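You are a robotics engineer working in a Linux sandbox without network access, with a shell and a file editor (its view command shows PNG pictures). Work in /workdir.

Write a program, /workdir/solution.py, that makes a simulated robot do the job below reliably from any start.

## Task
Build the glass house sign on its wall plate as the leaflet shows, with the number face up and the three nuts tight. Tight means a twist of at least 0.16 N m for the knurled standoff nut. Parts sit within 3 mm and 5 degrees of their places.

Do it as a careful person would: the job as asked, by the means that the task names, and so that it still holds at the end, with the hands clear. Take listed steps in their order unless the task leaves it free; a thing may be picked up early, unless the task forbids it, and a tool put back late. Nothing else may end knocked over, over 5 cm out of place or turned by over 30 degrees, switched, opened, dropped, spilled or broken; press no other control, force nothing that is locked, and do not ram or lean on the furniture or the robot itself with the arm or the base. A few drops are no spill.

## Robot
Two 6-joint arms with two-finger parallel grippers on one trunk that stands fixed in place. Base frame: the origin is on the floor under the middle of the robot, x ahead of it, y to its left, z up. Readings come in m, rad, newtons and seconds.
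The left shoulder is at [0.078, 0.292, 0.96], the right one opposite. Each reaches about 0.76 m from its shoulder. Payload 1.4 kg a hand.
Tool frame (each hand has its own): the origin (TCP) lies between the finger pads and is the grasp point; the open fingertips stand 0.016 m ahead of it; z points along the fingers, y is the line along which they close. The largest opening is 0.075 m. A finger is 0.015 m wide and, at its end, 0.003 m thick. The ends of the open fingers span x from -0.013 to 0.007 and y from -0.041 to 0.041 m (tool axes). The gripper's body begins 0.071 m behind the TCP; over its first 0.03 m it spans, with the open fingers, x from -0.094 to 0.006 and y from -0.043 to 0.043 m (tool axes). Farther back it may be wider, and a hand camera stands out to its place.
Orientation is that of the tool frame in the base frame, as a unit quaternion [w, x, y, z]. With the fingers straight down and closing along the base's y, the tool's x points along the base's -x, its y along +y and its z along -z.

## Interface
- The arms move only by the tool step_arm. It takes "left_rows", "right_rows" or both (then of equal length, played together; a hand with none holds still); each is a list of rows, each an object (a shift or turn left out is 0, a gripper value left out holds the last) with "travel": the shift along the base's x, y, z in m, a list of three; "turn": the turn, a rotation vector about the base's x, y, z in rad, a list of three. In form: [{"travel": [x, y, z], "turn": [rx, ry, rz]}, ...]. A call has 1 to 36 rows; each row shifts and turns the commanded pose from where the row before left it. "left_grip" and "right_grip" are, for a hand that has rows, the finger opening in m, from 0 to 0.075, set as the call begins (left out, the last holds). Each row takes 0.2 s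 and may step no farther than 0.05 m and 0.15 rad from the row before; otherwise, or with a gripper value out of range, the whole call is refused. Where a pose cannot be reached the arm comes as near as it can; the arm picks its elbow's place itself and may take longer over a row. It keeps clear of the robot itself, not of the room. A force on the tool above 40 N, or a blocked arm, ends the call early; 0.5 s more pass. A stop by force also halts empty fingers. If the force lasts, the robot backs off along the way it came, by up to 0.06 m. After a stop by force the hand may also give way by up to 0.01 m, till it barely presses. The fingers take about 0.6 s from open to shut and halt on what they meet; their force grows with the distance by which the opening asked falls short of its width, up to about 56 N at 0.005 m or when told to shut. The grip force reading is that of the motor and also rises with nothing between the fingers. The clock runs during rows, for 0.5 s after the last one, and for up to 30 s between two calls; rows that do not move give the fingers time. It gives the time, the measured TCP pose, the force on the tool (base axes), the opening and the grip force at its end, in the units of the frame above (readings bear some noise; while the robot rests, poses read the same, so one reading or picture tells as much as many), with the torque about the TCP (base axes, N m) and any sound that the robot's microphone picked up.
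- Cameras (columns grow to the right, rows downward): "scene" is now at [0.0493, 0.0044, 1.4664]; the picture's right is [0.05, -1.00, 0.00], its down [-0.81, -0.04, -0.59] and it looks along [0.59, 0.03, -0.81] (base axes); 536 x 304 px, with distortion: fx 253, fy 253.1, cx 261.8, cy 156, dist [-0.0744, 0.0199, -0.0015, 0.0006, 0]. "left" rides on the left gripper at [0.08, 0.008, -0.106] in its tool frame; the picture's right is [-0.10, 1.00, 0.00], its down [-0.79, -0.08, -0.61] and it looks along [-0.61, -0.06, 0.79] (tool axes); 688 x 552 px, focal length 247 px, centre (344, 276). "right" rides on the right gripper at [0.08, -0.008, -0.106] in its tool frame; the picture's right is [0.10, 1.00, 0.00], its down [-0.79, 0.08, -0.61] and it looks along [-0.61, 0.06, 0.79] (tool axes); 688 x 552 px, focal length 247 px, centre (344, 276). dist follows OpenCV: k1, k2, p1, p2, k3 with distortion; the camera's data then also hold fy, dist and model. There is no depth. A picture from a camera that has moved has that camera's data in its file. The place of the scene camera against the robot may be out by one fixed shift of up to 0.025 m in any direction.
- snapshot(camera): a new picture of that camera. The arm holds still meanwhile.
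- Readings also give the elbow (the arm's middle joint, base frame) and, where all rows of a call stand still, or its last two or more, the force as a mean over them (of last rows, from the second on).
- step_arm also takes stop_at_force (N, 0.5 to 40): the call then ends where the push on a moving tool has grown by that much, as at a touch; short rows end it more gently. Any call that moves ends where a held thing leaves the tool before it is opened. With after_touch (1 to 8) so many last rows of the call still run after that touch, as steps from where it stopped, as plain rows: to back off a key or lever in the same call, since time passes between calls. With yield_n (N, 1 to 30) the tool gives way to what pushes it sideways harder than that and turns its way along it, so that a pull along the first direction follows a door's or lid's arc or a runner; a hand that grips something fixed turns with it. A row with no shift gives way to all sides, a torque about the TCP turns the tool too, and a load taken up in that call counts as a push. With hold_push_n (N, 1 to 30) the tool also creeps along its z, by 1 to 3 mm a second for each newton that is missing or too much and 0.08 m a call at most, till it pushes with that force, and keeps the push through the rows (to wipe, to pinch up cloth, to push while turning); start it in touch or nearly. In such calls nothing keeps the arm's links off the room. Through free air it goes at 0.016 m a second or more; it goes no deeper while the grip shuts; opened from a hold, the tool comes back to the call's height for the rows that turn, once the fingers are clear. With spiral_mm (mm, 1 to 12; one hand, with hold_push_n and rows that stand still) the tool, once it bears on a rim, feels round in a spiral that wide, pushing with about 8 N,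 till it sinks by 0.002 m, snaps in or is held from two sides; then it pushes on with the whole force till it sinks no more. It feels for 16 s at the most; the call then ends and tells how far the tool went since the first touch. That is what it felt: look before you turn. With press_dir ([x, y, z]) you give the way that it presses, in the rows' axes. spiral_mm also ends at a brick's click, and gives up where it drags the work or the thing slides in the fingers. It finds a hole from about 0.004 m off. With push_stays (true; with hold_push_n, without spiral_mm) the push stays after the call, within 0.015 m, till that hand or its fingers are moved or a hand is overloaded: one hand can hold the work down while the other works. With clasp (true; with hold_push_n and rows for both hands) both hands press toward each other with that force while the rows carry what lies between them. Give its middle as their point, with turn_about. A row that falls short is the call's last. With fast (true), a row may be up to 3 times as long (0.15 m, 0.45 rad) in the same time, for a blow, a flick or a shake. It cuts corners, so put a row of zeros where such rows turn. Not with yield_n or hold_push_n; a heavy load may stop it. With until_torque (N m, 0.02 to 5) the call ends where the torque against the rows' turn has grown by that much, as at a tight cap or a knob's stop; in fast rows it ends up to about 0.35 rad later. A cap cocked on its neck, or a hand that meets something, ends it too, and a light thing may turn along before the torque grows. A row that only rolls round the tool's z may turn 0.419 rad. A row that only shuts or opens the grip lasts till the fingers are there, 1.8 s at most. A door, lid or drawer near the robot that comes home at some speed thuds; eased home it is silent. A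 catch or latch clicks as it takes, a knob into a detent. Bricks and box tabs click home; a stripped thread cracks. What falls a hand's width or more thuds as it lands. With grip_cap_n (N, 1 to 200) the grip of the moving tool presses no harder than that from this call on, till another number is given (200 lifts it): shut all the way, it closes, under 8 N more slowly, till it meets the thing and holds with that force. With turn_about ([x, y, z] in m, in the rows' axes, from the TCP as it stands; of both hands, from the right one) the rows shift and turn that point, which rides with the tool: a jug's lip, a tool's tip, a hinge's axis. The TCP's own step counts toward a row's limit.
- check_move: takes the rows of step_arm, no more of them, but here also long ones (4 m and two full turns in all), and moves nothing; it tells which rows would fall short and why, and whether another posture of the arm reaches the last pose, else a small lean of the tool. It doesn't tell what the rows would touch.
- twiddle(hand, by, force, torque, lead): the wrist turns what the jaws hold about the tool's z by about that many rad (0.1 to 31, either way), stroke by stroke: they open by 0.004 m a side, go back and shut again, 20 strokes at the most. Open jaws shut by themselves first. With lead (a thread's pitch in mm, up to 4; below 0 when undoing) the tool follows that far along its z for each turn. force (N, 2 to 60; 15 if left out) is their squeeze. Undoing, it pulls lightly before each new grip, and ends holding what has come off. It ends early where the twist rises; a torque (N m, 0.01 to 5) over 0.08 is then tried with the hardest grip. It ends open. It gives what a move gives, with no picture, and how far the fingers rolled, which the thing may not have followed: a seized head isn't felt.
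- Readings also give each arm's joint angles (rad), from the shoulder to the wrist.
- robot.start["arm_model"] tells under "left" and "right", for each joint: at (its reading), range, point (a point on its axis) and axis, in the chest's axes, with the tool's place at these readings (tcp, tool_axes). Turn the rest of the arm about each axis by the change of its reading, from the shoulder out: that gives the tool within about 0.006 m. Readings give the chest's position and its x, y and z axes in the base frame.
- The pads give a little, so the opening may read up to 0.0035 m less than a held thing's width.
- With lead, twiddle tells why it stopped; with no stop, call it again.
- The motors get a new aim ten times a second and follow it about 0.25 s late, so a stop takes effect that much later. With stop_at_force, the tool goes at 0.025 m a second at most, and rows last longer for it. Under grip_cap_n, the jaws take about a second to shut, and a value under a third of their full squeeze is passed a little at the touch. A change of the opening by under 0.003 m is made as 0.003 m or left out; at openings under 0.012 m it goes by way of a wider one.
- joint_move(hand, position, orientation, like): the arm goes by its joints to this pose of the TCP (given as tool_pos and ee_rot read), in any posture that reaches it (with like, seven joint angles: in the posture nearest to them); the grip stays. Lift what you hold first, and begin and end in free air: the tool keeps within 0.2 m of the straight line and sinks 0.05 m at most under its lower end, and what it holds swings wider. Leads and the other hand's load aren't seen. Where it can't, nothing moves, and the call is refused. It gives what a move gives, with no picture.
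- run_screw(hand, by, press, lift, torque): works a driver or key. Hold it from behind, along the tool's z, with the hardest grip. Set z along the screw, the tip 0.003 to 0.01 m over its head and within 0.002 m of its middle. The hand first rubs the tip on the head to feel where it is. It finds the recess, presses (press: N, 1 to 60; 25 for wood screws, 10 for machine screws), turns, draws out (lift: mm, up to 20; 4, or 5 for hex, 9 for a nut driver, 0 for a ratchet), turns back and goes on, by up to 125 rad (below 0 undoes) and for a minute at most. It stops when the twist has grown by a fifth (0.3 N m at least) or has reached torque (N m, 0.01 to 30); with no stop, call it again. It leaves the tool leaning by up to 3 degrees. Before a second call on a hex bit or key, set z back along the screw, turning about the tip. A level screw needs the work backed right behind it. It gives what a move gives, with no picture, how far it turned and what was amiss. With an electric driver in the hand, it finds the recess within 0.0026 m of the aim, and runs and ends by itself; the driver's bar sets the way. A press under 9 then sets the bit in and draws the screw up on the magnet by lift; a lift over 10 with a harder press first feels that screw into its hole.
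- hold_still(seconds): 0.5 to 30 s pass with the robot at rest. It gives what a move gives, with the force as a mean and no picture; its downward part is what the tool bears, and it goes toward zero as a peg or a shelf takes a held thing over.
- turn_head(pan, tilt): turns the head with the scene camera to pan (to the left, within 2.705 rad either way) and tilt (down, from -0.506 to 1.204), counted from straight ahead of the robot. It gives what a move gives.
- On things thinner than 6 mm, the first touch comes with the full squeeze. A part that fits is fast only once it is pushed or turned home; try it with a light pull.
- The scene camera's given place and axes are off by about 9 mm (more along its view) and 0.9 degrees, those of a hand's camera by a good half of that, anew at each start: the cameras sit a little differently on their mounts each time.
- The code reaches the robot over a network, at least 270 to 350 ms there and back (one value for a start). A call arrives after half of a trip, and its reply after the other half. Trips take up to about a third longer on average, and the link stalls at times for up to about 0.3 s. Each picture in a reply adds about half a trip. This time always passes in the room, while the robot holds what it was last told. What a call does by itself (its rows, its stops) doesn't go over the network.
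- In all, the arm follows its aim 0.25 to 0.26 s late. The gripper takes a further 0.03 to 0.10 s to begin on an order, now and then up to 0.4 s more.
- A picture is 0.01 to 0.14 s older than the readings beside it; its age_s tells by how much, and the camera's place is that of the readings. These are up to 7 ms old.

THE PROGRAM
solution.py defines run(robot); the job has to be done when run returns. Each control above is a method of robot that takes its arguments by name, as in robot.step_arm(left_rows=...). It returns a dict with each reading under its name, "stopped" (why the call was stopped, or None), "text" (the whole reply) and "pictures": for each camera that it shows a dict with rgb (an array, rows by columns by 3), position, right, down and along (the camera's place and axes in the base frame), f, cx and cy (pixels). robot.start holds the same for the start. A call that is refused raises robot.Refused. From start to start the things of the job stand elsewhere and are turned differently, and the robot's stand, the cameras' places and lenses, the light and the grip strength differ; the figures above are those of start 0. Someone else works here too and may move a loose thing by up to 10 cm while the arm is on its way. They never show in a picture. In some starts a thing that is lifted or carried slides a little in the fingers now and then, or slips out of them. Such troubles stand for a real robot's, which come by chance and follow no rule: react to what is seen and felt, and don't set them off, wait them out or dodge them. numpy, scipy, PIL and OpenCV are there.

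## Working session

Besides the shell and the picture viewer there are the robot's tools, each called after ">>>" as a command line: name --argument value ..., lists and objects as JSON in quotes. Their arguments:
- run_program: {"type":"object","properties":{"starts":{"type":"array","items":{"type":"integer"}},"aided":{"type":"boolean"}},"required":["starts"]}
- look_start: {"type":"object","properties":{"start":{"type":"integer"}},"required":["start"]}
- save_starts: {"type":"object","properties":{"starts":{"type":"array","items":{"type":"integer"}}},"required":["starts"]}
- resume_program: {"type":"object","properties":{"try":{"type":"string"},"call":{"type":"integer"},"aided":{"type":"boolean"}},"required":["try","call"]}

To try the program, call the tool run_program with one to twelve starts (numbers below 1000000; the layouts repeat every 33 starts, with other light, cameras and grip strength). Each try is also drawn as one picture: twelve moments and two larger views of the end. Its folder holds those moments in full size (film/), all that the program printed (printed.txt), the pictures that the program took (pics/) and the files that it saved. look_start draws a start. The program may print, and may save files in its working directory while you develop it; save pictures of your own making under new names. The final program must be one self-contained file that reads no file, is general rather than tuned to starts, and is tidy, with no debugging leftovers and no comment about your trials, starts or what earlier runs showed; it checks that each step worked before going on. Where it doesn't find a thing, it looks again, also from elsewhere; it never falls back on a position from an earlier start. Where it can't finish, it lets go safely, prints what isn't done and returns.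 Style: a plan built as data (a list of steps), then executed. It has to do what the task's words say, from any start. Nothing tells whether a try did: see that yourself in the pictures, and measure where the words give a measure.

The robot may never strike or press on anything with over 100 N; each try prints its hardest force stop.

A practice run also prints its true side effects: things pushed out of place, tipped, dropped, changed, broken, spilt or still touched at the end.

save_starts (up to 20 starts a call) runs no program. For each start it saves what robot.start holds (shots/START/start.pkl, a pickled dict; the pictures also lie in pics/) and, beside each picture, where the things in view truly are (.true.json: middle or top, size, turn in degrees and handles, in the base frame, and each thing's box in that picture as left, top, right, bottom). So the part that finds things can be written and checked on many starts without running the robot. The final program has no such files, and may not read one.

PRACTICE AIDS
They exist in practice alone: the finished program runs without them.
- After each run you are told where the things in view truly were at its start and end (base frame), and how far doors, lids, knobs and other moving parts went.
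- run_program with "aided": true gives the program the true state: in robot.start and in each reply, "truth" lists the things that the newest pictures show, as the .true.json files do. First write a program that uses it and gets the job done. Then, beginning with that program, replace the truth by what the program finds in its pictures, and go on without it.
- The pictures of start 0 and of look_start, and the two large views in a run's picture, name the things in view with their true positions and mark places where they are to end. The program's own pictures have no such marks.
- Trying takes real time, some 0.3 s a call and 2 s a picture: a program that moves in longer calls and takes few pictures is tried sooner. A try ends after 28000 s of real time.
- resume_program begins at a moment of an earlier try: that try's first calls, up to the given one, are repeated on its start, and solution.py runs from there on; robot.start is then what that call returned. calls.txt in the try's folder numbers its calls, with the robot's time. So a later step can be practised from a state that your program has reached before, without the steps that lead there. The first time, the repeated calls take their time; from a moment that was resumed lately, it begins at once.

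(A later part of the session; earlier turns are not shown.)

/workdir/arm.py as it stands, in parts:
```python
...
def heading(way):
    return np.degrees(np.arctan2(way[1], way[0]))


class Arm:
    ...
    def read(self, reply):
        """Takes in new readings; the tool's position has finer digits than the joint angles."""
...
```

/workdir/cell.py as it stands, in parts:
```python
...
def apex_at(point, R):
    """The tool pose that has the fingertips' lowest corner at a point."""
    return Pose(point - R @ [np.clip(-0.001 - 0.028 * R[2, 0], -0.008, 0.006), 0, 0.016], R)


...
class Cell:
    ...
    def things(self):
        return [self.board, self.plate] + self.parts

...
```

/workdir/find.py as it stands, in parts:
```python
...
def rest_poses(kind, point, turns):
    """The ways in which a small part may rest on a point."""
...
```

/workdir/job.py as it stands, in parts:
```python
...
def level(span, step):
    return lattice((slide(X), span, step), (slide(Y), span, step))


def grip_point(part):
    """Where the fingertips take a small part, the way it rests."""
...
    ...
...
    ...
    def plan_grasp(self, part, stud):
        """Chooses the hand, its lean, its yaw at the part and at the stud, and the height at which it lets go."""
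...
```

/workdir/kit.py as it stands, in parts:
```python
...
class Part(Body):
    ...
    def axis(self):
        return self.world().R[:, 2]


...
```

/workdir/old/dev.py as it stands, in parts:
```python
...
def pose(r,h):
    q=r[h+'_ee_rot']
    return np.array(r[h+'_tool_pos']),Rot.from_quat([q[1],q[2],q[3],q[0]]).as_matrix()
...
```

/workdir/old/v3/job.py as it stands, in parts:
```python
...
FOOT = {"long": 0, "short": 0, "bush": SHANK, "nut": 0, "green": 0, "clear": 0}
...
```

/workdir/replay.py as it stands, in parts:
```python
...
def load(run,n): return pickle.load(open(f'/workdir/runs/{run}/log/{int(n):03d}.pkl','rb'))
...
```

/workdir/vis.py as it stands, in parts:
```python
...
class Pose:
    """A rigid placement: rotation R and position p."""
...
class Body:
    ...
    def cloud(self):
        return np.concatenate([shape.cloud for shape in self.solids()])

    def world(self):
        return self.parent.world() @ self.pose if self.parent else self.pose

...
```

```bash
    kind, up = part.name, part.axis()[2]
    if up > 0.7:
        return part.world().p + GRIP_HEIGHT[kind] * Z
    if up > -0.7:
        return part.middle() + (0.004 - RADIUS[kind]) * Z
    return part.middle() - HEIGHT[kind] / 6 * Z


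class Handling(Cell):
    """Finding, taking and setting down the parts."""

    def stud(self, i, height):
        return self.plate.world()(STUDS[i] + height * Z)

    def mounted(self, kind, stud):
        return next((part for part in self.parts if part.name == kind and part.stud == stud), None)

    def mount(self, part, stud, height):
        """Notes that a small part is on a stud."""
        part.parent, part.pose, part.stud = self.plate, Pose(STUDS[stud] + height * Z), stud
        part.shapes, part.doubt = part_shapes(part.name, ANY), resting(0.5)

    def on_stud(self, views, kind, stud):
        """The best fit of a small part to the pictures, anywhere from its seat on a stud to 8 mm above."""
        return match(views, kind, [Pose(self.stud(stud, SEAT[kind] + 0.0035))], lattice((slide(Z), 0.0045, 0.0005)))

    def search(self, part):
        """Finds a small part that has left its place, looking from more places till it turns up."""
        kind, views, tried = part.name, [], []
        if kind in POSTS:
            raise Trouble(f"the {kind} disc is not to be found")
        for outlook in OUTLOOKS:
            views += self.look_out(*outlook)
            guesses = [(self.on_stud(views, kind, stud), None, stud) for stud in range(3) if not self.mounted(kind, stud)]
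            guesses += [(match(views, kind, rest_poses(kind, point, 4), level(0.008, 0.0016)), point[2], None)
                        for point in blobs(views, supports(self.things()), part.middle(), 8)]
            guesses.append((match(views, kind, [part.world()], level(0.002, 0.001)), part.world().p[2] - FOOT[kind], None))
            for guess, floor, stud in sorted(guesses, key=lambda g: -g[0].evidence)[:3]:
                middle = guess.pose(HEIGHT[kind] / 2 * Z)
                note("  guess", fmt(self.board.pose.inv()(middle)), stud, "%.0f %.2f" % guess[:2], np.round(guess.pose.R[:, 2], 1))  # DEV
                if guess.score > 0.45 and all(np.linalg.norm(middle - p) > 0.006 for p in tried):
                    tried.append(middle)
                    if self.confirm(part, views + self.peer(middle), np.r_[middle[:2], floor or 0], stud):
                        self.lost.remove(part)
                        self.parts.insert(0, part)
                        return
        raise Trouble(f"the {kind} is not to be found")

    def confirm(self, part, views, point, stud):
        """Tells whether the pictures show this part on a stud or resting on a point, and if so puts it there in the model."""
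        kind = part.name
        if stud is not None:
            best = self.on_stud(views, kind, stud)
            note("  on stud", "%.0f %.2f" % best[:2], fmt(self.plate.world().inv()(best.pose.p)))  # DEV
            if best.score > 0.45:
                self.mount(part, stud, self.plate.world().inv()(best.pose.p)[2])
            return best.score > 0.45
        matches = {k: match(views, k, rest_poses(k, point, 12), level(0.005, 0.001)) for k in SMALL}
        best = matches[kind]
        note("  confirm", *["%s %.0f %.2f" % (k, *m[:2]) for k, m in matches.items()], fmt(self.board.pose.inv()(best.pose(HEIGHT[kind] / 2 * Z))), np.round(best.pose.R[:, 2], 2))  # DEV
        if best.score < 0.5 or best.evidence < 0.8 * max(m.evidence for m in matches.values()):
            return False
        part.pose, part.stud = self.board.pose.inv() @ best.pose, None
        part.shapes, part.doubt = part_shapes(kind, PALE), resting(1.5, 5)
        note("  found", truth(self, part))  # DEV
        return True

    def pick(self, arm, part, R, opening=WIDE):
        """Takes a small part, with the tool's axes R."""
        kind = part.name
        self.visit(arm, apex_at(part.middle() + [-0.01, 0, 0.055], R), opening)
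        self.expect(part, self.look([arm], {part: [level(0.012, 0.001)]}, tag="hover"), 0.4)
        self.move(arm, [apex_at(grip_point(part) + height * Z, R) for height in (0.035, 0.018, 0.006)], gain=0.7)
        self.expect(part, self.look([arm], {part: []}, tag="grasp"), 0.15)
        goal = apex_at(grip_point(part), R)
        self.settle(arm, goal, np.array([0.0015, 0.0015, 0.001 if kind == "bush" else 0.0017]))
        self.grip(arm, 0, wait=4, grip_cap_n=12)
        note("  grasp miss", fmt(arm.tool.pose.p - goal.p), truth(self, part), "opening", arm.opening, STATE["reply"][arm.side + "_gripper_force"])  # DEV
        if not -0.0036 < arm.opening - part.width < 0.002:
            self.lose(part)
            raise Trouble(f"the fingers have missed the {kind}")
        part.hand_over(arm.tool, spread([1, 0.3, 1], [0.4, 1.5, 0.4]))
        part.pose.p[1] = 0
        part.shapes = part_shapes(kind, ANY)

    def expect(self, part, views, share):
        """Gives a part up for lost unless this share of its outline is in the pictures."""
        if (agreement(views, [part]) or 0) < share:
            self.lose(part)
            raise Trouble(f"the {part.name} is not where it should be")

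    def holds(self, part):
        """The ways to take a small part where it rests: a hand, its axes and its opening."""
        point, lying = grip_point(part), abs(part.axis()[2]) < 0.7
        for opening, pitch, arm in product((WIDE, part.width + 0.009), (45, 50, 30, 15, 0, -15, -30, -38),
                                           sorted(self.arms, key=lambda a: np.linalg.norm(a.pivots[0] - point))):
            yaws = heading(part.axis()) + np.array([0, 180]) if lying else arm.bearing(point) + np.array([0, 25, -25, 50, -50, 75, -75, 100, -100])
            for yaw in yaws:
                poses = [apex_at(point + height * Z, facing(yaw, pitch)) for height in (0.06, 0.03, 0.003)]
                if arm.room(poses, 0.04) > 0.04 and all(self.clearance(arm, pose, opening, [part]) > 0.004 for pose in poses[::-1]):
                    yield arm, poses[0].R, opening
                    break

    def free_spot(self, arm, part, held, pitch, askew=180):
        """A tool pose at this pitch that sets a part, held thus in the tool's frame, on a free piece of the mat.

        A part that comes to lie on its side points its top at the arm's shoulder, to within askew degrees."""
        R = facing(0, pitch)
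        foot, hand = ((points @ R[2]).min() for points in (held(part.cloud()), np.concatenate([s.cloud for s in self.hand(arm, WIDE)])))
        height = max(0.001 - foot, 0.0035 - hand)
        taken = np.concatenate([body.world()(body.cloud()) for body in self.things() if body is not part])
        taken = taken[taken[:, 2] > self.board.pose.p[2] + 0.005, :2]
        for y, x in product((0.1, 0.05, 0.15, 0, -0.1, 0.2, 0.25, 0.3), (-0.1, -0.125, -0.075, -0.15)) if height + foot < 0.009 else ():
            point = self.board.pose([x, y * arm.sign, 0])
            for aside in (0, 25, -25, 50, -50, 75, -75, 100, -100) if np.linalg.norm(taken - point[:2], axis=1).min() > 0.027 else ():
                R = facing(arm.bearing(point) + aside, pitch)
                axis = R @ held.R[:, 2]
                toward = -unit(axis * [1, 1, 0]) @ rot(np.radians(arm.bearing(point)) * Z) @ X
                pose = Pose(point + height * Z - R @ held(HEIGHT[part.name] / 2 * Z) * [1, 1, 0], R)
                if ((abs(axis[2]) > 0.7 or (toward if part.name in TWO_ENDED else abs(toward)) >= np.cos(np.radians(askew)))
                        and arm.room([shifted(pose, 0.05 * Z), pose], 0.05) > 0.05
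                        and all(self.clearance(arm, shifted(pose, up * Z), WIDE, [part]) > 0.007 for up in (0.004, 0.04))):
                    return pose
        return None

    def plan_shift(self, part):
        """Chooses how to take a part and set it down again: upright if that can be done, else nearer to it or handier."""
        choices = []
        for i, (arm, R, opening) in enumerate(self.holds(part)):
            held = apex_at(grip_point(part), R).inv() @ part.world()
            for pitch in range(-42, 53, 2):
                up = (facing(0, pitch) @ held.R)[2, 2]
                tilt = np.degrees(np.arccos(np.clip(up if part.name in TWO_ENDED else abs(up), -1, 1)))
                for aim, within, cost, askew in ((0, 21, 0, 180), (90, 8, 50, 35), (90, 8, 100, 100), (180, 3, 150, 180)):
                    if abs(tilt - aim) < within:
                        choices.append((cost + abs(tilt - aim) + 0.5 * i + max(0, -pitch - 30), len(choices), arm, R, opening, held, pitch, askew))
        failed = set()
        for _, _, arm, R, opening, held, pitch, askew in sorted(choices):
            key = (arm, pitch, askew, *np.round(held.R[:, 2], 1))
            put = None if key in failed else self.free_spot(arm, part, held, pitch, askew)
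            if put:
                note("plan shift", arm.side, "take", round(heading(-R[:, 0] + R[:, 2] * (R[2, 0] < 0) * 2)), round(np.degrees(np.arcsin(-R[2, 0]))), opening, "put", pitch, askew, fmt(self.board.pose.inv()(put.p)), np.round((put @ held).R[:, 2], 2))  # DEV
                return arm, R, opening, put
            failed.add(key)
        raise Trouble(f"no hand can take the {part.name} from where it is")

    def put_down(self, arm, part, pose):
        """Lets a small part go at a tool pose. How it has come to rest is for a search to show."""
        self.visit(arm, shifted(pose, 0.025 * Z))
        self.look([arm], tag="put")
        self.move(arm, straight(arm.tool.pose, shifted(pose, 0.005 * Z)), gain=0.7)
        self.settle(arm, pose, np.array([0.004, 0.004, 0.0013]))
        self.lose(part)
        self.rise(arm, 0.03, grip=WIDE, pause=4)

    def take_rim(self, arm, disc, hold, clear, force):
        """Comes at a disc from the side and grips its rim; hold and clear are tool poses in the disc's frame."""
        self.visit(arm, shifted(disc.world() @ clear, 0.04 * Z), DISC_GAP)
        self.expect(disc, self.look([arm], {disc: [level(0.012, 0.0015)]}, tag="disc hover"), 0.3)
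        self.move(arm, straight(arm.tool.pose, disc.world() @ clear), gain=0.7)
        self.expect(disc, self.look([arm], {disc: []}, tag="disc near"), 0.2)
        self.settle(arm, disc.world() @ clear, 0.0025)
        arm.way_out = (hold.inv() @ clear).p
        self.move(arm, straight(arm.tool.pose, disc.world() @ hold), gain=0.5)
        self.look([arm], tag="disc at")
        self.settle(arm, disc.world() @ hold, np.array([0.002, 0.002, 0.001]))
        self.grip(arm, 0, wait=3 if force > 60 else 5, grip_cap_n=force)
        note("  rim", truth(self, disc), "opening", arm.opening)  # DEV
        if not -0.0036 < arm.opening - disc.width < 0.002:
            raise Trouble(f"the fingers have missed the {disc.name} disc")

    def leave_rim(self, arm):
        """Opens the fingers on a disc's rim and draws them off it sideways."""
        pose, away, arm.way_out = arm.tool.pose, arm.tool.pose.R @ arm.way_out * [1, 1, 0], None
        self.grip(arm, 0.017)
        self.settle(arm, pose, np.array([0.004, 0.004, 0.002]))
        self.move(arm, straight(arm.tool.pose, shifted(pose, away), 0.006), gain=0.5)

    def leave_disc(self, arm, disc, parent, height):
        """Leaves a held disc lying at a height on the board's post or on the plate's stack."""
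        disc.hand_over(parent, resting(1, 1))
        disc.pose = Pose([*disc.pose.p[:2], height], rot(heading(disc.pose.R[:, 0]) * np.pi / 180 * Z))
        self.leave_rim(arm)

    def put_back(self, arm, part):
        """Sets a held part down out of the way: a disc on its post, a small part on the mat."""
        if part.name in POSTS:
            place = self.board.pose @ Pose(rest_place(part.name))
            self.visit(arm, arm.eased(shifted(place, 0.025 * Z) @ part.pose.inv(), place.p))
            self.look([arm], tag="back")
            self.move(arm, straight(arm.tool.pose, arm.eased(shifted(place, 0.003 * Z) @ part.pose.inv(), place.p)), gain=0.7)
            arm.load = (0.0, 0 * X)
            self.move(arm, [arm.eased(place @ part.pose.inv(), place.p)], pace=0.005)
            self.leave_disc(arm, part, self.board, POST_TOP)
            return
        pitches = sorted(range(-42, 53, 2), key=lambda pitch: -(facing(0, pitch) @ part.pose.R)[2, 2])
        put = next(filter(None, (self.free_spot(arm, part, part.pose, pitch) for pitch in pitches)), None)
        if not put:
            raise Trouble(f"there is no place to put the {part.name}")
        self.put_down(arm, part, put)

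    def free_hands(self):
        """Gets both hands empty and clear of the work after a step has gone wrong."""
        for arm in self.arms:
            for part in self.held(arm):
                self.play({arm: [arm.aim]}, wait=2)
                threaded = part.name in SMALL and any(np.linalg.norm(self.stud(i, STUD_TOP - 0.015) - part.world().p) < 0.0145
                                                      and np.linalg.norm((self.stud(i, 0) - part.world().p)[:2]) < 0.004 for i in range(3))
                if arm.opening > part.width / 4 and not threaded:
                    self.put_back(arm, part)
                else:
                    arm.load = (0.0, 0 * X)
                    self.lose(part)
            if arm.way_out is not None:
                self.leave_rim(arm)
            elif arm.opening < AJAR - 0.003:
                self.grip(arm, AJAR, wait=3)


class Job(Handling):
    """The steps of the assembly. Each may be begun again after it has gone wrong."""

    def find_board(self):
        """Finds the board with the head camera."""
        self.travel({arm: self.park(arm) for arm in self.arms})
        for pan, tilt in ((0, 0.93), (0.2, 0.85), (-0.2, 0.85)):
            self.robot.turn_head(pan=pan, tilt=tilt)
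            picture = self.picture("scene")
            view, found = View(picture, Body("head", picture.given), self.things()), []
            for x, y in product((0.45, 0.57, 0.69), (-0.12, 0, 0.12)):
                self.board.pose = Pose([x, y, MAT_TOP])
                scan([view], self.board, lattice((slide(X), 0.06, 0.006), (slide(Y), 0.06, 0.006), (slide(Z), 0.03, 0.015),
                                                 (turn(Z), 0.02, 0.02)), spacing=7)
                fit([view], {self.board: (self.board.pose, spread(15, 1.5))}, (4, 3, 2))
                found.append((agreement([view]) or 0, self.board.pose))
            share, pose = max(found, key=lambda item: item[0])
            self.board.pose = Pose([*pose.p[:2], MAT_TOP], rot(rotvec(pose.R) * Z))
            note("board", pose.p, np.degrees(rotvec(pose.R)), sorted(round(f[0], 2) for f in found))  # DEV
            if share > 0.5:
                return
        raise Trouble("the board is not in sight")

    def calibrate(self):
        """Finds where each hand camera sits on its gripper, from the outline of the fingers against the wall."""
        self.travel({arm: Pose([0.48, 0.3 * arm.sign, 1.05], facing(0, 80)) for arm in self.arms}, {arm: OPEN for arm in self.arms})
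        views = {arm: [] for arm in self.arms}
        for opening in (OPEN, 0.045, 0.018):
            if opening < OPEN:
                self.play({arm: [arm.aim] for arm in self.arms}, {arm: opening for arm in self.arms}, wait=2)
            for arm in self.arms:
                fingers = Body("fingers", Pose(), arm.tool, finger_marks(arm.opening))
                views[arm].append(View(self.picture(arm.side), arm.camera, [fingers]))
        for arm in self.arms:
            nominal = arm.camera.pose
            fit(views[arm], {arm.camera: (nominal, spread(4, 0.01))}, (16, 12, 8, 5, 4))
            fit(views[arm], {arm.camera: (nominal, spread(2, 0.2))}, (3, 2, 2, 1.5))
            note("mount", arm.side, fmt(arm.camera.pose.minus(nominal)), round(agreement(views[arm]), 2))  # DEV

    def survey(self):
        """Looks over the board with both hands, which shows the arms' errors and where the parts are."""
        for outlook in SURVEY:
            self.look_out(*outlook)

    def watch_pose(self, worker, poses, target, height):
        """A pose from which the other hand's camera sees the target from the side while the worker is at these poses."""
        arm = self.other(worker)
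        ahead = heading(target - (poses[0] @ worker.camera.pose).p)
        choices = [(abs(angle - 85) / 25 + (distance - 0.22) / 0.05 + abs(skew) / 25 + (pitch - 45) / 30, angle, distance, skew, pitch)
                   for angle in (115, 100, 85, 70, 55, 40) for distance in (0.22, 0.25, 0.29, 0.34)
                   for skew in (-15, 0, 15, 30) for pitch in (45, 55, 65)]
        for _, angle, distance, skew, pitch in sorted(choices):
            way = ahead - arm.sign * angle
            R = facing(way + arm.sign * skew, pitch)
            eye = target - distance * rot(np.radians(way) * Z) @ X + (height + 0.0015 * (45 - pitch) * (height < 0.08)) * Z
            pose = Pose(eye - R @ arm.camera.pose.p, R)
            sight = (pose @ arm.camera.pose).inv()(target)
            if (-0.75 < sight[1] / sight[2] < -0.1 and min(self.apart({arm: pose, worker: p}) for p in poses) > 0.03
                    and arm.room([pose]) > 0.06 and self.clearance(arm, pose, OPEN) > 0.015):
                note("  watch", arm.side, angle, distance, skew, pitch)  # DEV
                return pose
        raise Trouble(f"the {arm.side} hand finds no place to watch from")

    def best_yaw(self, arm, points, pitch, opening, skip, spare):
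        """The yaw nearest to the arm's own way at which the fingers get to all these points with room to spare."""
        for aside in (0, 10, -10, 20, -20, 30, -30, 45, -45):
            yaw = arm.bearing(points[0]) - arm.sign * aside
            poses = [apex_at(point, facing(yaw, pitch)) for point in points]
            if arm.room(poses, spare) > spare and all(self.clearance(arm, pose, opening, skip) > 0.004 for pose in poses[::-1]):
                return yaw
        return None

    def plan_grasp(self, part, stud):
        """Chooses the hand, its lean, its yaw at the part and at the stud, and the height at which it lets go."""
        kind, source = part.name, grip_point(part)
        choices = [(pitch + 100 * np.linalg.norm((source - arm.pivots[0])[:2]) + 1000 * release, arm.side, pitch, release)
                   for arm in self.arms for pitch in (45, 50, 54, 57, 60, 62) for release in RELEASE[kind]]
        at_part = [source + height * Z for height in (0.05, 0.025, 0.001 * (kind == "bush"))]
        takes = {(arm, pitch): self.best_yaw(arm, at_part, pitch, WIDE, [part], 0.05)
                 for arm in self.arms for pitch in (45, 50, 54, 57, 60, 62)}
        for spare in (0.1, 0.07, 0.04, 0.02, -0.05):
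            for _, side, pitch, release in sorted(choices):
                arm = self.arms[side == "right"]
                at_stud = [self.stud(stud, height + GRIP_HEIGHT[kind]) for height in (STUD_TOP + 0.02, release)]
                put = None if takes[arm, pitch] is None else self.best_yaw(arm, at_stud, pitch, AJAR, [part], spare)
                if put is not None:
                    return arm, pitch, takes[arm, pitch], put, release
        return None

    def watch(self, arm, part, tag=""):
        """Looks with both hands at a held part, which may have slid in the fingers."""
        if arm.opening < max(part.width - 0.0045, 0.001):
            raise Trouble(f"the {part.name} is not in the fingers")
        x, y, z = arm.tool.pose.R.T
        if part.name in POSTS:
            moves = [lattice((slide(x), 0.015, 0.0015), (slide(z), 0.015, 0.0015), (turn(x), 0.04, 0.02), (turn(z), 0.04, 0.02)),
                     lattice((turn(y), 0.2, 0.01))]
            drift = spread([0.7, 0.2, 0.7], [0.4, 0.7, 0.4])
        else:
            moves = [lattice((slide(x), 0.008, 0.001), (slide(z), 0.008, 0.001), (turn(y), 0.28, 0.07))]
            drift = spread([0.25, 0.05, 0.25], [0.1, 1, 0.1])
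        part.doubt = part.doubt + drift
        return self.look([arm, self.other(arm)], {part: moves}, tag=tag)

    def misses(self, part, holes):
        """How far a part's holes are beside their studs at the most, and their heights."""
        place = self.plate.world().inv() @ part.world()
        misses = np.array([place(point) - STUDS[stud] for point, stud in holes])
        return np.linalg.norm(misses[:, :2], axis=1).max(), misses[:, 2]

    def lower(self, arm, part, over, holes, height, enough):
        """Lowers a held part toward a height with a light touch, till it seems low enough.

        over gives the tool's pose for a height of the part; holes are pairs of a point on the part and its stud."""
        drop = self.misses(part, holes)[1].mean() - height
        for _ in range(4):
            move = over(self.misses(part, holes)[1].mean()).minus(arm.tool.pose) * np.repeat([0.85, 0.6], 3)
            self.nudge(arm, move - slide(drop * Z), gain=0)
            off, heights = self.misses(part, holes)
            self.report("down", part, holes)  # DEV
            if heights.max() < enough or off > 0.003:
                break
            drop = 0.0018

    def report(self, what, part, holes):  # DEV
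        place = self.plate.world().inv() @ part.world()  # DEV
        note("  " + what, *[fmt(place(point) - STUDS[stud]) for point, stud in holes], truth(self, part) if what != "down" else "")  # DEV
  # DEV
    def thread(self, arm, part, over, holes, sunk):
        """Gets a held part so far down over the studs' tips, beginning again where it stays on top of them."""
        top = STUD_TOP + FOOT[part.name]
        self.watch(arm, part, tag="over")
        for _ in range(10):
            self.move(arm, straight(arm.tool.pose, over(top + 0.005)), gain=0.7)
            for _ in range(4):
                self.watch(arm, part, tag="aim")
                self.report("aim", part, holes)  # DEV
                off, heights = self.misses(part, holes)
                if off < 0.0018 and np.ptp(heights) < 0.003:
                    break
                self.nudge(arm, over(top + 0.004).minus(arm.tool.pose) * np.repeat([0.85, 0.6], 3))
            self.lower(arm, part, over, holes, top - 0.0045, top - sunk - 0.0005)
            if self.misses(part, holes)[1].max() < top - 0.001:
                self.watch(arm, part, tag="fed")
                self.report("fed", part, holes)  # DEV
                off, heights = self.misses(part, holes)
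                if heights.max() < top - sunk and off < (0.002 if len(holes) == 1 else 0.004):
                    return
            self.rise(arm, 0.012, gain=0.7)
            self.plate.doubt = self.plate.doubt + resting(0.5, 0.5)
        raise Trouble(f"the {part.name} doesn't go over the stud")

    def slip_on(self, kind, stud):
        """Sees to it that a barrel, a bush or a nut is on a stud, first setting it upright if it has fallen over."""
        for _ in range(6):
            for part in list(self.lost):
                self.search(part)
            if self.mounted(kind, stud):
                return
            part = next(p for p in self.parts if p.name == kind and p.stud is None)
            plan = self.plan_grasp(part, stud) if part.axis()[2] > 0.7 else None
            if plan:
                self.carry(part, stud, *plan)
                return
            arm, R, opening, put = self.plan_shift(part)
            self.pick(arm, part, R, opening)
            self.put_down(arm, part, put)
        raise Trouble(f"the {kind} doesn't come to stand")

    def carry(self, part, stud, arm, pitch, take, put, release):
        """Takes an upright part and puts it on a stud, while the other hand's camera watches from the side."""
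        kind, other, R = part.name, self.other(arm), facing(put, pitch)
        note("plan", kind, stud, arm.side, pitch, round(take), round(put), release)  # DEV
        self.pick(arm, part, facing(take, pitch))

        def over(height):
            upright = rot(np.cross(R @ part.pose.R[:, 2], Z)) @ R
            return arm.eased(Pose(self.stud(stud, height) - upright @ part.pose.p, upright), self.stud(stud, height))

        top = STUD_TOP + FOOT[kind]
        watch = self.watch_pose(arm, [over(top + 0.02), over(top - 0.02)], self.stud(stud, STUD_TOP), 0.045)
        self.travel({arm: over(top + 0.018), other: watch}, {other: OPEN})
        self.thread(arm, part, over, [(0 * X, stud)], 0.0014 if kind == "nut" else 0.0025)
        self.move(arm, self.swing(arm.tool.pose, stud, -20) if kind == "nut" else straight(arm.tool.pose, over(release), 0.008))
        self.mount(part, stud, STUD_TOP - 0.0025 if kind == "nut" else SEAT[kind])
        self.rise(arm, 0.025, grip=AJAR, pause=3)
        self.plate.doubt = self.plate.doubt + resting(0.5, 0.5)
        part.doubt = part.doubt + spread([0, 0, 1], 0)
        views = self.look([arm, other], {part: [lattice((slide(Z), 0.004, 0.001))]}, tag="done")
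        note("  done", fmt(part.pose.p - STUDS[stud]), "%.2f" % (agreement(views, [part]) or 0), truth(self, part), truth(self, self.plate), fmt(self.plate.pose.minus(Pose())))  # DEV
        self.expect(part, views, 0.3)
        if kind not in TWO_ENDED:
            self.mount(part, stud, SEAT[kind])

    def swing(self, pose, stud, angle):
        """Tool poses on the way round a stud."""
        axis, n = self.stud(stud, STUD_TOP), int(abs(angle) / 7.5) + 1
        return [Pose(axis, rot(np.radians(angle) * (i + 1) / n * Z)) @ Pose(-axis) @ pose for i in range(n)]

    def plan_disc(self, disc):
        """Chooses a hand and a hold on the disc's rim that serve both where it lies and over the studs.

        Returns the hand, and the tool's pose in the disc's frame on the rim and just outside it."""
        kind = disc.name
        source, goal = disc.world(), self.plate.world() @ Pose(SEAT[kind] * Z)
        choices = []
        for arm in self.arms:
            own = (arm.bearing(source.p) + arm.bearing(goal.p)) / 2
            cross = (source.p[1] - goal.p[1]) * arm.sign < -0.05
            choices += [(abs(yaw - own) / 30 + abs(aside) / 25 + 2 * cross, arm.side, yaw, aside, roll)
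                        for yaw in range(-80, 81, 5) for aside in (0, 20, -20, 40, -40, 60, -60, 80, -80, 100, -100) for roll in (-90, 90)]
        best, most = None, -0.1
        for _, side, yaw, aside, roll in sorted(choices):
            arm, R = self.arms[side == "right"], facing(yaw, 90, roll)
            inward = rot(np.radians(yaw + aside) * Z) @ X
            hold = Pose(HEIGHT[kind] / 2 * Z - (RADIUS[kind] - 0.014) * inward - R @ [-0.003, 0, 0.008], R)
            clear = shifted(hold, -0.036 * inward)
            arm.load = (WEIGHT[kind], hold.inv().p)
            room = arm.room([goal @ hold, shifted(goal @ hold, 0.06 * Z)], most)
            arm.load = (0.0, 0 * X)
            room = min(room, arm.room([goal @ clear, source @ clear, source @ hold], most)) if room > most else room
            if (room > most and self.clearance(arm, goal @ hold, 0.016, [disc]) > 0.004
                    and self.clearance(arm, goal @ clear, DISC_GAP, [disc]) > 0.005
                    and self.clearance(arm, source @ hold, DISC_GAP, [disc]) > 0.005
                    and self.clearance(arm, source @ clear, DISC_GAP) > 0.005):
                best, most = (arm, hold, clear), room + 0.01
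                chosen = (side, yaw, aside, roll, round(room, 2))  # DEV
                if room > 0.07:
                    break
        if best is None:
            raise Trouble(f"no hand can take the {kind} disc to the studs")
        note("plan", kind, *chosen)  # DEV
        return best

    def disc(self, kind):
        return next(part for part in self.parts if part.name == kind)

    def lay_disc(self, kind):
        """Takes a disc by its rim and lowers it over the three studs."""
        for part in list(self.lost):
            self.search(part)
        disc = self.disc(kind)
        if disc.parent is self.plate:
            return
        arm, hold, clear = self.plan_disc(disc)
        other, holes = self.other(arm), [(point, stud) for stud, point in enumerate(STUDS)]

        def over(height):
            place = self.plate.world() @ Pose(height * Z)
            return arm.eased(place @ disc.pose.inv(), place.p)

        self.take_rim(arm, disc, hold, clear, 200)
        disc.hand_over(arm.tool, spread([1, 0.7, 1], [1.5, 0.7, 1.5]))
        arm.load = (WEIGHT[kind], disc.pose.p)
        self.rise(arm, 0.04, gain=0.9, wait=1)
        self.look([arm], {disc: []}, tag="disc up")
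        watch = self.watch_pose(arm, [over(STUD_TOP + 0.03), over(SEAT[kind])], self.plate.world()(STUD_TOP * Z), 0.12)
        self.travel({arm: over(STUD_TOP + 0.03), other: watch}, {other: OPEN}, pace=0.025)
        self.thread(arm, disc, over, holes, 0.003)
        self.move(arm, straight(arm.tool.pose, over(SEAT[kind] + 0.006), 0.006))
        for _ in range(7):
            self.watch(arm, disc, tag="disc low")
            self.report("low", disc, holes)  # DEV
            off, heights = self.misses(disc, holes)
            if off < (0.0007 if kind == "clear" else 0.0012) and heights.min() < SEAT[kind] + 0.002:
                break
            self.nudge(arm, over(max(heights.mean() - 0.003, SEAT[kind] + 0.0012)).minus(arm.tool.pose) * np.repeat([0.8, 0.5], 3))
        arm.load = (0.0, 0 * X)
        self.move(arm, [over(SEAT[kind] + 0.001)], pace=0.005)
        self.watch(arm, disc, tag="disc down")
        self.report("set", disc, holes)  # DEV
        self.leave_disc(arm, disc, self.plate, SEAT[kind])
        views = self.look([arm, other], {disc: [lattice((slide(X), 0.004, 0.001), (slide(Y), 0.004, 0.001), (turn(Z), 0.06, 0.02))]}, tag="disc done")
        self.report("done", disc, holes)  # DEV
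        self.expect(disc, views, 0.35)

    def gauge(self, kind):
        """How far the highest of the three mounted parts of a kind stands over its seat, seen from both sides."""
        views = self.peer(self.plate.world()(SEAT["nut"] * Z))
        heights = []
        for stud in range(3):
            part = self.mounted(kind, stud)
            others = [View(view.picture, view.camera, [b for b in view.bodies if b is not part]) for view in views]
            best = self.on_stud(others, kind, stud)
            heights.append(self.plate.world().inv()(best.pose.p)[2])
            note("  gauge", kind, stud, "%.1f %.0f %.2f" % (heights[-1] * 1e3, *best[:2]), truth(self, part))  # DEV
            self.mount(part, stud, heights[-1])
        return max(heights) - SEAT[kind]

    def seat_bushes(self):
        """Where a bush rests on the glass beside its hole, jiggles the clear disc till the bush drops in."""
        disc = self.disc("clear")
        for reach in (0.002, 0.003, 0.004, None):
            if self.gauge("bush") < FOOT["bush"] / 2:
                for stud in range(3):
                    self.mount(self.mounted("bush", stud), stud, SEAT["bush"])
                return
            if reach:
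                arm, hold, clear = self.plan_disc(disc)
                self.take_rim(arm, disc, hold, clear, 25)
                middle, grasp = disc.world(), disc.world().inv() @ arm.tool.pose
                moves = [slide(X), slide(Y), turn(15 * Z), slide(unit(X + Y)), slide(unit(X - Y))]
                self.move(arm, [middle.moved(way * reach * move) @ grasp for move in moves for way in (1, -1, 0)], pace=0.002)
                self.leave_rim(arm)
                disc.doubt, self.plate.doubt = resting(1, 1), self.plate.doubt + resting(0.7, 0.7)
        raise Trouble("a bush doesn't go into the glass")

    def plan_strokes(self, nut):
        """Chooses the hand, its lean and the widest range of yaws in which it can turn a nut."""
        choices = []
        points = [self.stud(nut.stud, height) for height in (STUD_TOP + 0.02, SEAT["nut"])]
        skip = [self.plate] + [part for part in self.parts if part.stud == nut.stud]
        for arm, pitch, spare in product(self.arms, (45, 50, 55, 60, 65), (0.11, 0.07)):
            yaws = []
            for way in (1, -1):
                for yaw in arm.bearing(points[0]) + way * np.arange(0, 41, 5):
                    poses = [apex_at(point, facing(yaw, pitch)) for point in points]
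                    if arm.room(poses, spare) < spare or self.clearance(arm, poses[1], AJAR, skip) < 0.004:
                        break
                    yaws.append(yaw)
            if len(yaws) > 5:
                choices.append((np.ptp(yaws) - pitch / 2 + 500 * spare, arm.side, pitch, max(yaws), min(yaws)))
        if not choices:
            raise Trouble("no hand can turn the nut")
        _, side, pitch, first, last = max(choices)
        note("strokes", side, pitch, round(first), round(last))  # DEV
        return self.arms[side == "right"], pitch, first, last

    def screw_on(self, stud):
        """Puts a nut on a stud, runs it down with light strokes of the hand and pulls it tight with a firm grip."""
        self.slip_on("nut", stud)
        nut = self.mounted("nut", stud)
        arm, pitch, first, last = self.plan_strokes(nut)
        descent = 0.001 * (first - last) / 360

        def at(yaw):
            return apex_at(self.stud(stud, nut.pose.p[2] + 0.004), facing(yaw, pitch))

        def round_to(end):
            start = heading(arm.tool.pose.R[:, 2])
            return [at(yaw) for yaw in np.linspace(start, end, int(abs(end - start) / 7.5) + 2)[1:]]

        def see():
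            nut.doubt = nut.doubt + spread([0, 0, 1], 0)
            self.expect(nut, self.look([arm], {nut: []}, tag="nut"), 0.2)

        self.visit(arm, shifted(at((first + last) / 2), 0.025 * Z), AJAR)
        see()
        self.move(arm, straight(arm.tool.pose, at((first + last) / 2)), gain=0.7)
        idle, firm_strokes = [], 0
        for stroke in range(int(0.012 / descent)):
            self.move(arm, round_to(first), grip=AJAR, pause=3, pace=0.045, gain=0.5)
            if stroke % 4 == 0 or firm_strokes:
                see()
            self.settle(arm, at(first), 0.003)
            was = nut_yaw(self, nut)  # DEV
            if not firm_strokes and nut.pose.p[2] > SEAT["nut"] + 0.0012 and stroke * descent < 0.0075:
                self.move(arm, round_to(last), grip=0, pause=4, pace=0.045, grip_cap_n=8)
                idle.append(arm.torque[2])
                nut.pose.p[2] -= 0.9 * descent
                note("stroke", stroke, "nut %.0f" % ((nut_yaw(self, nut) - was - 10) % -360 + 10), "est %.1f" % (nut.pose.p[2] * 1e3), arm.torque[2], truth(self, nut))  # DEV
                continue
            firm_strokes += 1
            self.grip(arm, 0, wait=4, grip_cap_n=45 if firm_strokes * descent < 0.002 else 200)
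            if not self.move(arm, round_to(last + 7), pace=0.045, until_torque=TWIST - 0.03):
                self.move(arm, self.swing(arm.tool.pose, stud, -7), wait=2)
            # The joints' friction shows in the reading as it did while the nut ran free.
            twist = arm.torque[2] - (np.median(idle) if len(idle) > 2 else 0.12)
            note("firm", stroke, "nut %.0f" % ((nut_yaw(self, nut) - was - 10) % -360 + 10), "est %.1f" % (nut.pose.p[2] * 1e3), arm.torque[2], "twist %.2f" % twist, STATE["reply"][arm.side + "_gripper_force"], truth(self, nut), truth(self, self.plate))  # DEV
            if twist > TWIST:
                self.grip(arm, AJAR, wait=4)
                self.rise(arm, 0.025)
                self.plate.doubt = self.plate.doubt + resting(0.7, 1.5)
                return
        raise Trouble("the nut doesn't come tight")

    def inspect(self):
        """Checks that the nuts are all the way down."""
        if self.gauge("nut") > 0.0025:
            raise Trouble("a nut stands high on its stud")

    def stand_clear(self):
        self.travel({arm: self.park(arm) for arm in self.arms}, {arm: OPEN for arm in self.arms})


PLAN = ([("find the board", Job.find_board), ("check the hand cameras", Job.calibrate), ("look over the kit", Job.survey)]
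        + [(f"long barrel on stud {i + 1}", Job.slip_on, "long", i) for i in range(3)]
        + [("green disc", Job.lay_disc, "green")]
        + [(f"short barrel on stud {i + 1}", Job.slip_on, "short", i) for i in range(3)]
        + [("clear disc, number up", Job.lay_disc, "clear")]
        + [(f"bush on stud {i + 1}", Job.slip_on, "bush", i) for i in range(3)]
        + [("bushes down in the glass", Job.seat_bushes)]
        + [(f"nut tight on stud {i + 1}", Job.screw_on, i) for i in range(3)]
        + [("last look at the sign", Job.inspect)])


def attempt(job, name, action, *arguments):
    """Tells whether an action went through, and prints why if it didn't."""
    try:
        action(job, *arguments)
    except (Trouble, job.robot.Refused) as trouble:
        print(f"{name}: {trouble}")
        note("TROUBLE", name, trouble, STATE["reply"].get("time"))  # DEV
        dump(job)  # DEV
        return False
    return True


def carry_out(job, step):
    """Tries a step several times, and frees the hands after each try that goes wrong."""
    for _ in range(4):
        if attempt(job, *step):
            return True
        if not any(attempt(job, "free the hands", Job.free_hands) for _ in range(3)):
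            break
    return False


def run(robot):
    job = Job(robot)
    for i, step in enumerate(PLAN):
        note("##", i, step[0])  # DEV
        if not carry_out(job, step):
            print("Not done: " + "; ".join(name for name, *_ in PLAN[i:]))
            break
        checkpoint(job, "%02d" % i)  # DEV
    else:
        print("The sign is built and its nuts are tight.")
    attempt(job, "stand clear", Job.stand_clear)
EOF
python - <<'EOF'
s=open('/workdir/devlog.py').read()
s=s.replace('''            if r.get("truth"):
                STATE["truth"] = r["truth"]
''','''            if r.get("truth"):
                STATE["truth"] = r["truth"]
                for x in r["truth"]:
                    if "board" in x["name"] and "C" not in STATE:
                        STATE["C"] = np.array([x["centre"][0] + 0.02, x["centre"][1], 0.76])
''')
s=s.replace('''    p = c.board.pose.inv()(body.world().p)
''','''    p = c.board.pose.inv()(body.middle() if hasattr(body, "middle") else body.world().p)
''')
s+='''

def nut_yaw(c, nut):
    T = [t for t in STATE["truth"] or [] if "nut" in t["name"]]
    if not T or "C" not in STATE:
        return 0
    p = c.board.pose.inv()(nut.middle())
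    return min(T, key=lambda t: np.linalg.norm(t["centre"] - STATE["C"] - p))["yaw"]


def dump(c):
    STATE["troubles"] = STATE.get("troubles", 0) + 1
    for part in c.lost + [p for a in c.arms for p in c.held(a)]:
        for t in STATE["truth"] or []:
            if NAMES[part.name] in t["name"] and "C" in STATE:
                note("    is", part.name, np.round((t["centre"] - STATE["C"]) * 1e3).astype(int), "y", t["yaw"], "t", t["tilt"])
    checkpoint(c, "t%d" % STATE["troubles"])
'''
open('/workdir/devlog.py','w').write(s)
EOF
export OMP_NUM_THREADS=1; python -c "import job; print(len(job.PLAN))"; python -m pyflakes job.py 2>&1 | grep -v "may be undefined" | head
```

```text
board [ 0.5876 -0.0139  0.7461] [-0.3596  0.4148 -0.7117] [0.11, 0.15, 0.18, 0.19, 0.21, 0.23, 0.32, 0.38, 0.84]
board [ 0.495  -0.0046  0.7588] [ 0.2661  1.3169 -0.3268] [0.2, 0.21, 0.25, 0.3, 0.33, 0.34, 0.34, 0.49, 0.62]
board [ 0.611  -0.0932  0.7675] [ 0.4734  0.2173 -0.1209] [0.1, 0.14, 0.14, 0.27, 0.28, 0.37, 0.37, 0.89, 0.9]
board [0.5347 0.0365 0.7719] [-0.6981  0.1689 -0.7984] [0.14, 0.15, 0.15, 0.21, 0.22, 0.33, 0.4, 0.54, 0.82]
board [ 0.5504 -0.0018  0.735 ] [ 0.2068  0.2505 -0.1378] [0.14, 0.18, 0.19, 0.21, 0.21, 0.34, 0.4, 0.43, 0.73]
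board [0.4977 0.1067 0.7571] [-0.6187 -0.152   0.3204] [0.14, 0.16, 0.16, 0.31, 0.33, 0.38, 0.43, 0.84, 0.84]
board [ 0.6335 -0.07    0.7297] [-0.4636  1.2783 -0.1905] [0.11, 0.16, 0.17, 0.31, 0.32, 0.76, 0.76, 0.76, 0.77]
19
python3.13: No module named pyflakes
```

```bash
cd /workdir; cat > sub.py <<'EOF'
def sub(f, *pairs):
    s=open(f).read()
    for a,b in pairs:
        assert s.count(a)==1,(f,a,s.count(a))
        s=s.replace(a,b)
    open(f,'w').write(s)
EOF
python - <<'EOF'
from sub import sub
sub('job.py',
('''                    yield arm, poses[0].R, opening
                    break
''','''                    yield arm, poses[0].R, opening
                    if not lying:
                        break
'''),
('''level(0.002, 0.001)), part.world().p[2] - FOOT[kind], None))''','''level(0.002, 0.001)), part.world()(part.cloud())[:, 2].min(), None))'''),
('''round(heading(-R[:, 0] + R[:, 2] * (R[2, 0] < 0) * 2))''','''round(heading(np.cross(R[:, 1], Z)))'''),
)
EOF
cat > t_shift.py <<'EOF'
import sys,time,pickle,types
import job
from job import *
job.note=lambda *a: print('   ',*a)
def make(C):
    r=types.SimpleNamespace(start=pickle.load(open('shots/0/start.pkl','rb')))
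    c=Job(r); c.board.pose=Pose([*C,0.76]); return c
if __name__=='__main__':
  rng=np.random.default_rng(int(sys.argv[1]))
  for C in ((.5,.1),(.6,0),(.65,.1)):
    for kind,k in (('long',None),('short',None),('nut',None),('nut',1),('bush',1)):
        c=make(C); part=next(p for p in c.parts if p.name==kind)
        while True:
            p=c.board.pose([rng.uniform(-.17,0.0),rng.uniform(-.25,.25),0])
            taken=np.concatenate([b.world()(b.cloud()) for b in c.things() if b is not part]); taken=taken[taken[:,2]>0.765]
            if np.linalg.norm(taken[:,:2]-p[:2],axis=1).min()>0.016 and np.linalg.norm(p-c.board.pose.p)>0.07 and min(np.linalg.norm(p[:2]-d.world().p[:2])-RADIUS[d.name] for d in c.parts if d.name in POSTS)>0.01: break
        P=rest_poses(kind,p,12); part.pose=c.board.pose.inv()@(P[k] if k else P[rng.integers(2,len(P))])
        print(C,kind,fmt(c.board.pose.inv()(p)),np.round(part.axis(),1))
        for i in range(5):
            t=time.time()
            try: arm,R,op,put=c.plan_shift(part)
            except Trouble as e: print('    ',e,'%.0fs'%(time.time()-t)); break
            held=apex_at(grip_point(part),R).inv()@part.world(); w=put@held
            mid=w(HEIGHT[kind]/2*Z); mid[2]=0.76
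            part.pose=c.board.pose.inv()@max(rest_poses(kind,mid,24),key=lambda q:q.R[:,2]@w.R[:,2] if kind in TWO_ENDED else abs(q.R[:,2]@w.R[:,2]))
            if time.time()-t>8: print('      %.0fs'%(time.time()-t))
            if part.axis()[2]>.7:
                if not all(c.plan_grasp(part,s) for s in range(3)): print('     no grasp')
                break
EOF
export OMP_NUM_THREADS=1; time python t_shift.py 0
```

```text
(0.5, 0.1) long [-61.7 -115.1 0.0] [0.5 0.9 0. ]
    plan shift right take 60 30 0.04 put -42 180 [-159.1 4.4 23.4] [-0.28  0.14 -0.95]
(0.5, 0.1) short [-167.2 156.6 0.0] [1.  0.3 0. ]
    plan shift left take 15 50 0.04 put -38 180 [-79.0 91.6 21.0] [-0.01 -0.03 -1.  ]
(0.5, 0.1) nut [-169.5 178.7 0.0] [-1.  -0.3  0. ]
    plan shift left take 15 50 0.04 put -30 180 [-77.6 94.6 21.4] [0.07 0.16 0.98]
(0.5, 0.1) nut [-165.2 -187.9 0.0] [ 0. -0. -1.]
    plan shift right take 38 50 0.04 put -40 100 [-73.8 -312.4 20.9] [-0.09  1.    0.  ]
    plan shift right take -83 -30 0.04 put -24 35 [-150.0 -200.0 23.4] [-0.5  -0.86 -0.1 ]
    plan shift right take 60 50 0.04 put -38 180 [-156.5 3.2 21.0] [ 0.03 -0.02  1.  ]
(0.5, 0.1) bush [-56.0 73.6 0.0] [ 0. -0. -1.]
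    plan shift left take -18 50 0.04 put -38 100 [-75.1 313.7 21.0] [ 0.01 -1.   -0.03]
    plan shift left take 90 0 0.04 put 0 35 [-76.0 99.8 21.0] [-0.99 -0.17  0.  ]
    plan shift left take 7 50 0.04 put -36 180 [-155.6 -5.7 21.1] [0.05 0.05 1.  ]
(0.6, 0) long [-65.4 -58.2 0.0] [1.  0.3 0. ]
    plan shift right take 15 50 0.04 put -38 180 [-156.8 6.3 24.0] [-0.03  0.02 -1.  ]
(0.6, 0) short [-53.5 75.2 0.0] [-0.9  0.5  0. ]
    plan shift left take -30 50 0.04 put -38 180 [-80.1 92.2 21.0] [0.02 0.03 1.  ]
(0.6, 0) nut [-103.9 -182.5 0.0] [-0.5 -0.9  0. ]
    plan shift right take 60 50 0.031599999999999996 put -38 180 [-155.4 4.9 21.0] [ 0.03 -0.02  1.  ]
(0.6, 0) nut [-117.3 -7.1 0.0] [ 0. -0. -1.]
    plan shift right take 35 50 0.04 put -38 100 [-77.1 -312.0 21.1] [ 0.17  0.98 -0.03]
    plan shift right take -98 -15 0.04 put -12 35 [-153.2 -202.6 22.6] [-0.77 -0.63 -0.05]
    plan shift right take 37 50 0.04 put -38 180 [-155.4 4.9 21.0] [ 0.03 -0.02  1.  ]
(0.6, 0) bush [-109.2 35.8 0.0] [ 0. -0. -1.]
    plan shift left take -32 50 0.04 put -36 100 [-83.3 39.5 21.1] [ 0.62  0.78 -0.07]
    plan shift left take -128 -30 0.0296 put -30 100 [-75.6 99.1 22.8] [0.55 0.84 0.  ]
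    plan shift left take -120 15 0.04 put 14 35 [-73.2 100.1 22.0] [-1.   -0.03  0.02]
    plan shift left take 0 50 0.04 put -38 180 [-156.1 -5.6 21.0] [0.03 0.02 1.  ]
(0.65, 0.1) long [-18.7 -136.4 0.0] [-0.5  0.9  0. ]
     no hand can take the long from where it is 0s
(0.65, 0.1) short [-155.7 166.3 0.0] [-0.3  1.   0. ]
    plan shift left take 105 15 0.04 put 14 35 [-73.2 100.4 22.1] [ 0.97  0.24 -0.02]
    plan shift left take 15 50 0.04 put -38 180 [-154.5 41.9 21.0] [-0.02 -0.03 -1.  ]
(0.65, 0.1) nut [-36.2 -130.3 0.0] [ 0.3 -1.   0. ]
     no hand can take the nut from where it is 0s
(0.65, 0.1) nut [-160.0 -81.9 0.0] [ 0. -0. -1.]
    plan shift left take -33 50 0.04 put -36 100 [-77.1 188.3 21.9] [ 0.17  0.98 -0.07]
    plan shift left take -98 -30 0.04 put -30 100 [-75.4 99.0 22.8] [0.36 0.93 0.  ]
    plan shift left take -112 0 0.04 put 0 35 [-151.0 -0.0 21.0] [-1.   -0.01  0.  ]
    plan shift left take 0 50 0.04 put -38 180 [-154.1 -6.0 21.0] [0.02 0.03 1.  ]
(0.65, 0.1) bush [-144.5 -24.8 0.0] [ 0. -0. -1.]
    plan shift left take -27 50 0.04 put -34 100 [-107.0 -11.1 21.3] [ 0.53  0.84 -0.1 ]
    plan shift left take -120 -15 0.04 put -16 100 [-73.8 103.2 22.6] [0.36 0.93 0.02]
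    plan shift left take -112 0 0.04 put 0 35 [-151.0 -0.0 21.0] [-1.   -0.01  0.  ]
    plan shift left take 0 50 0.04 put -38 180 [-154.7 -6.8 21.0] [0.02 0.03 1.  ]
real	0m40.739s
user	0m40.581s
sys	0m0.060s
```

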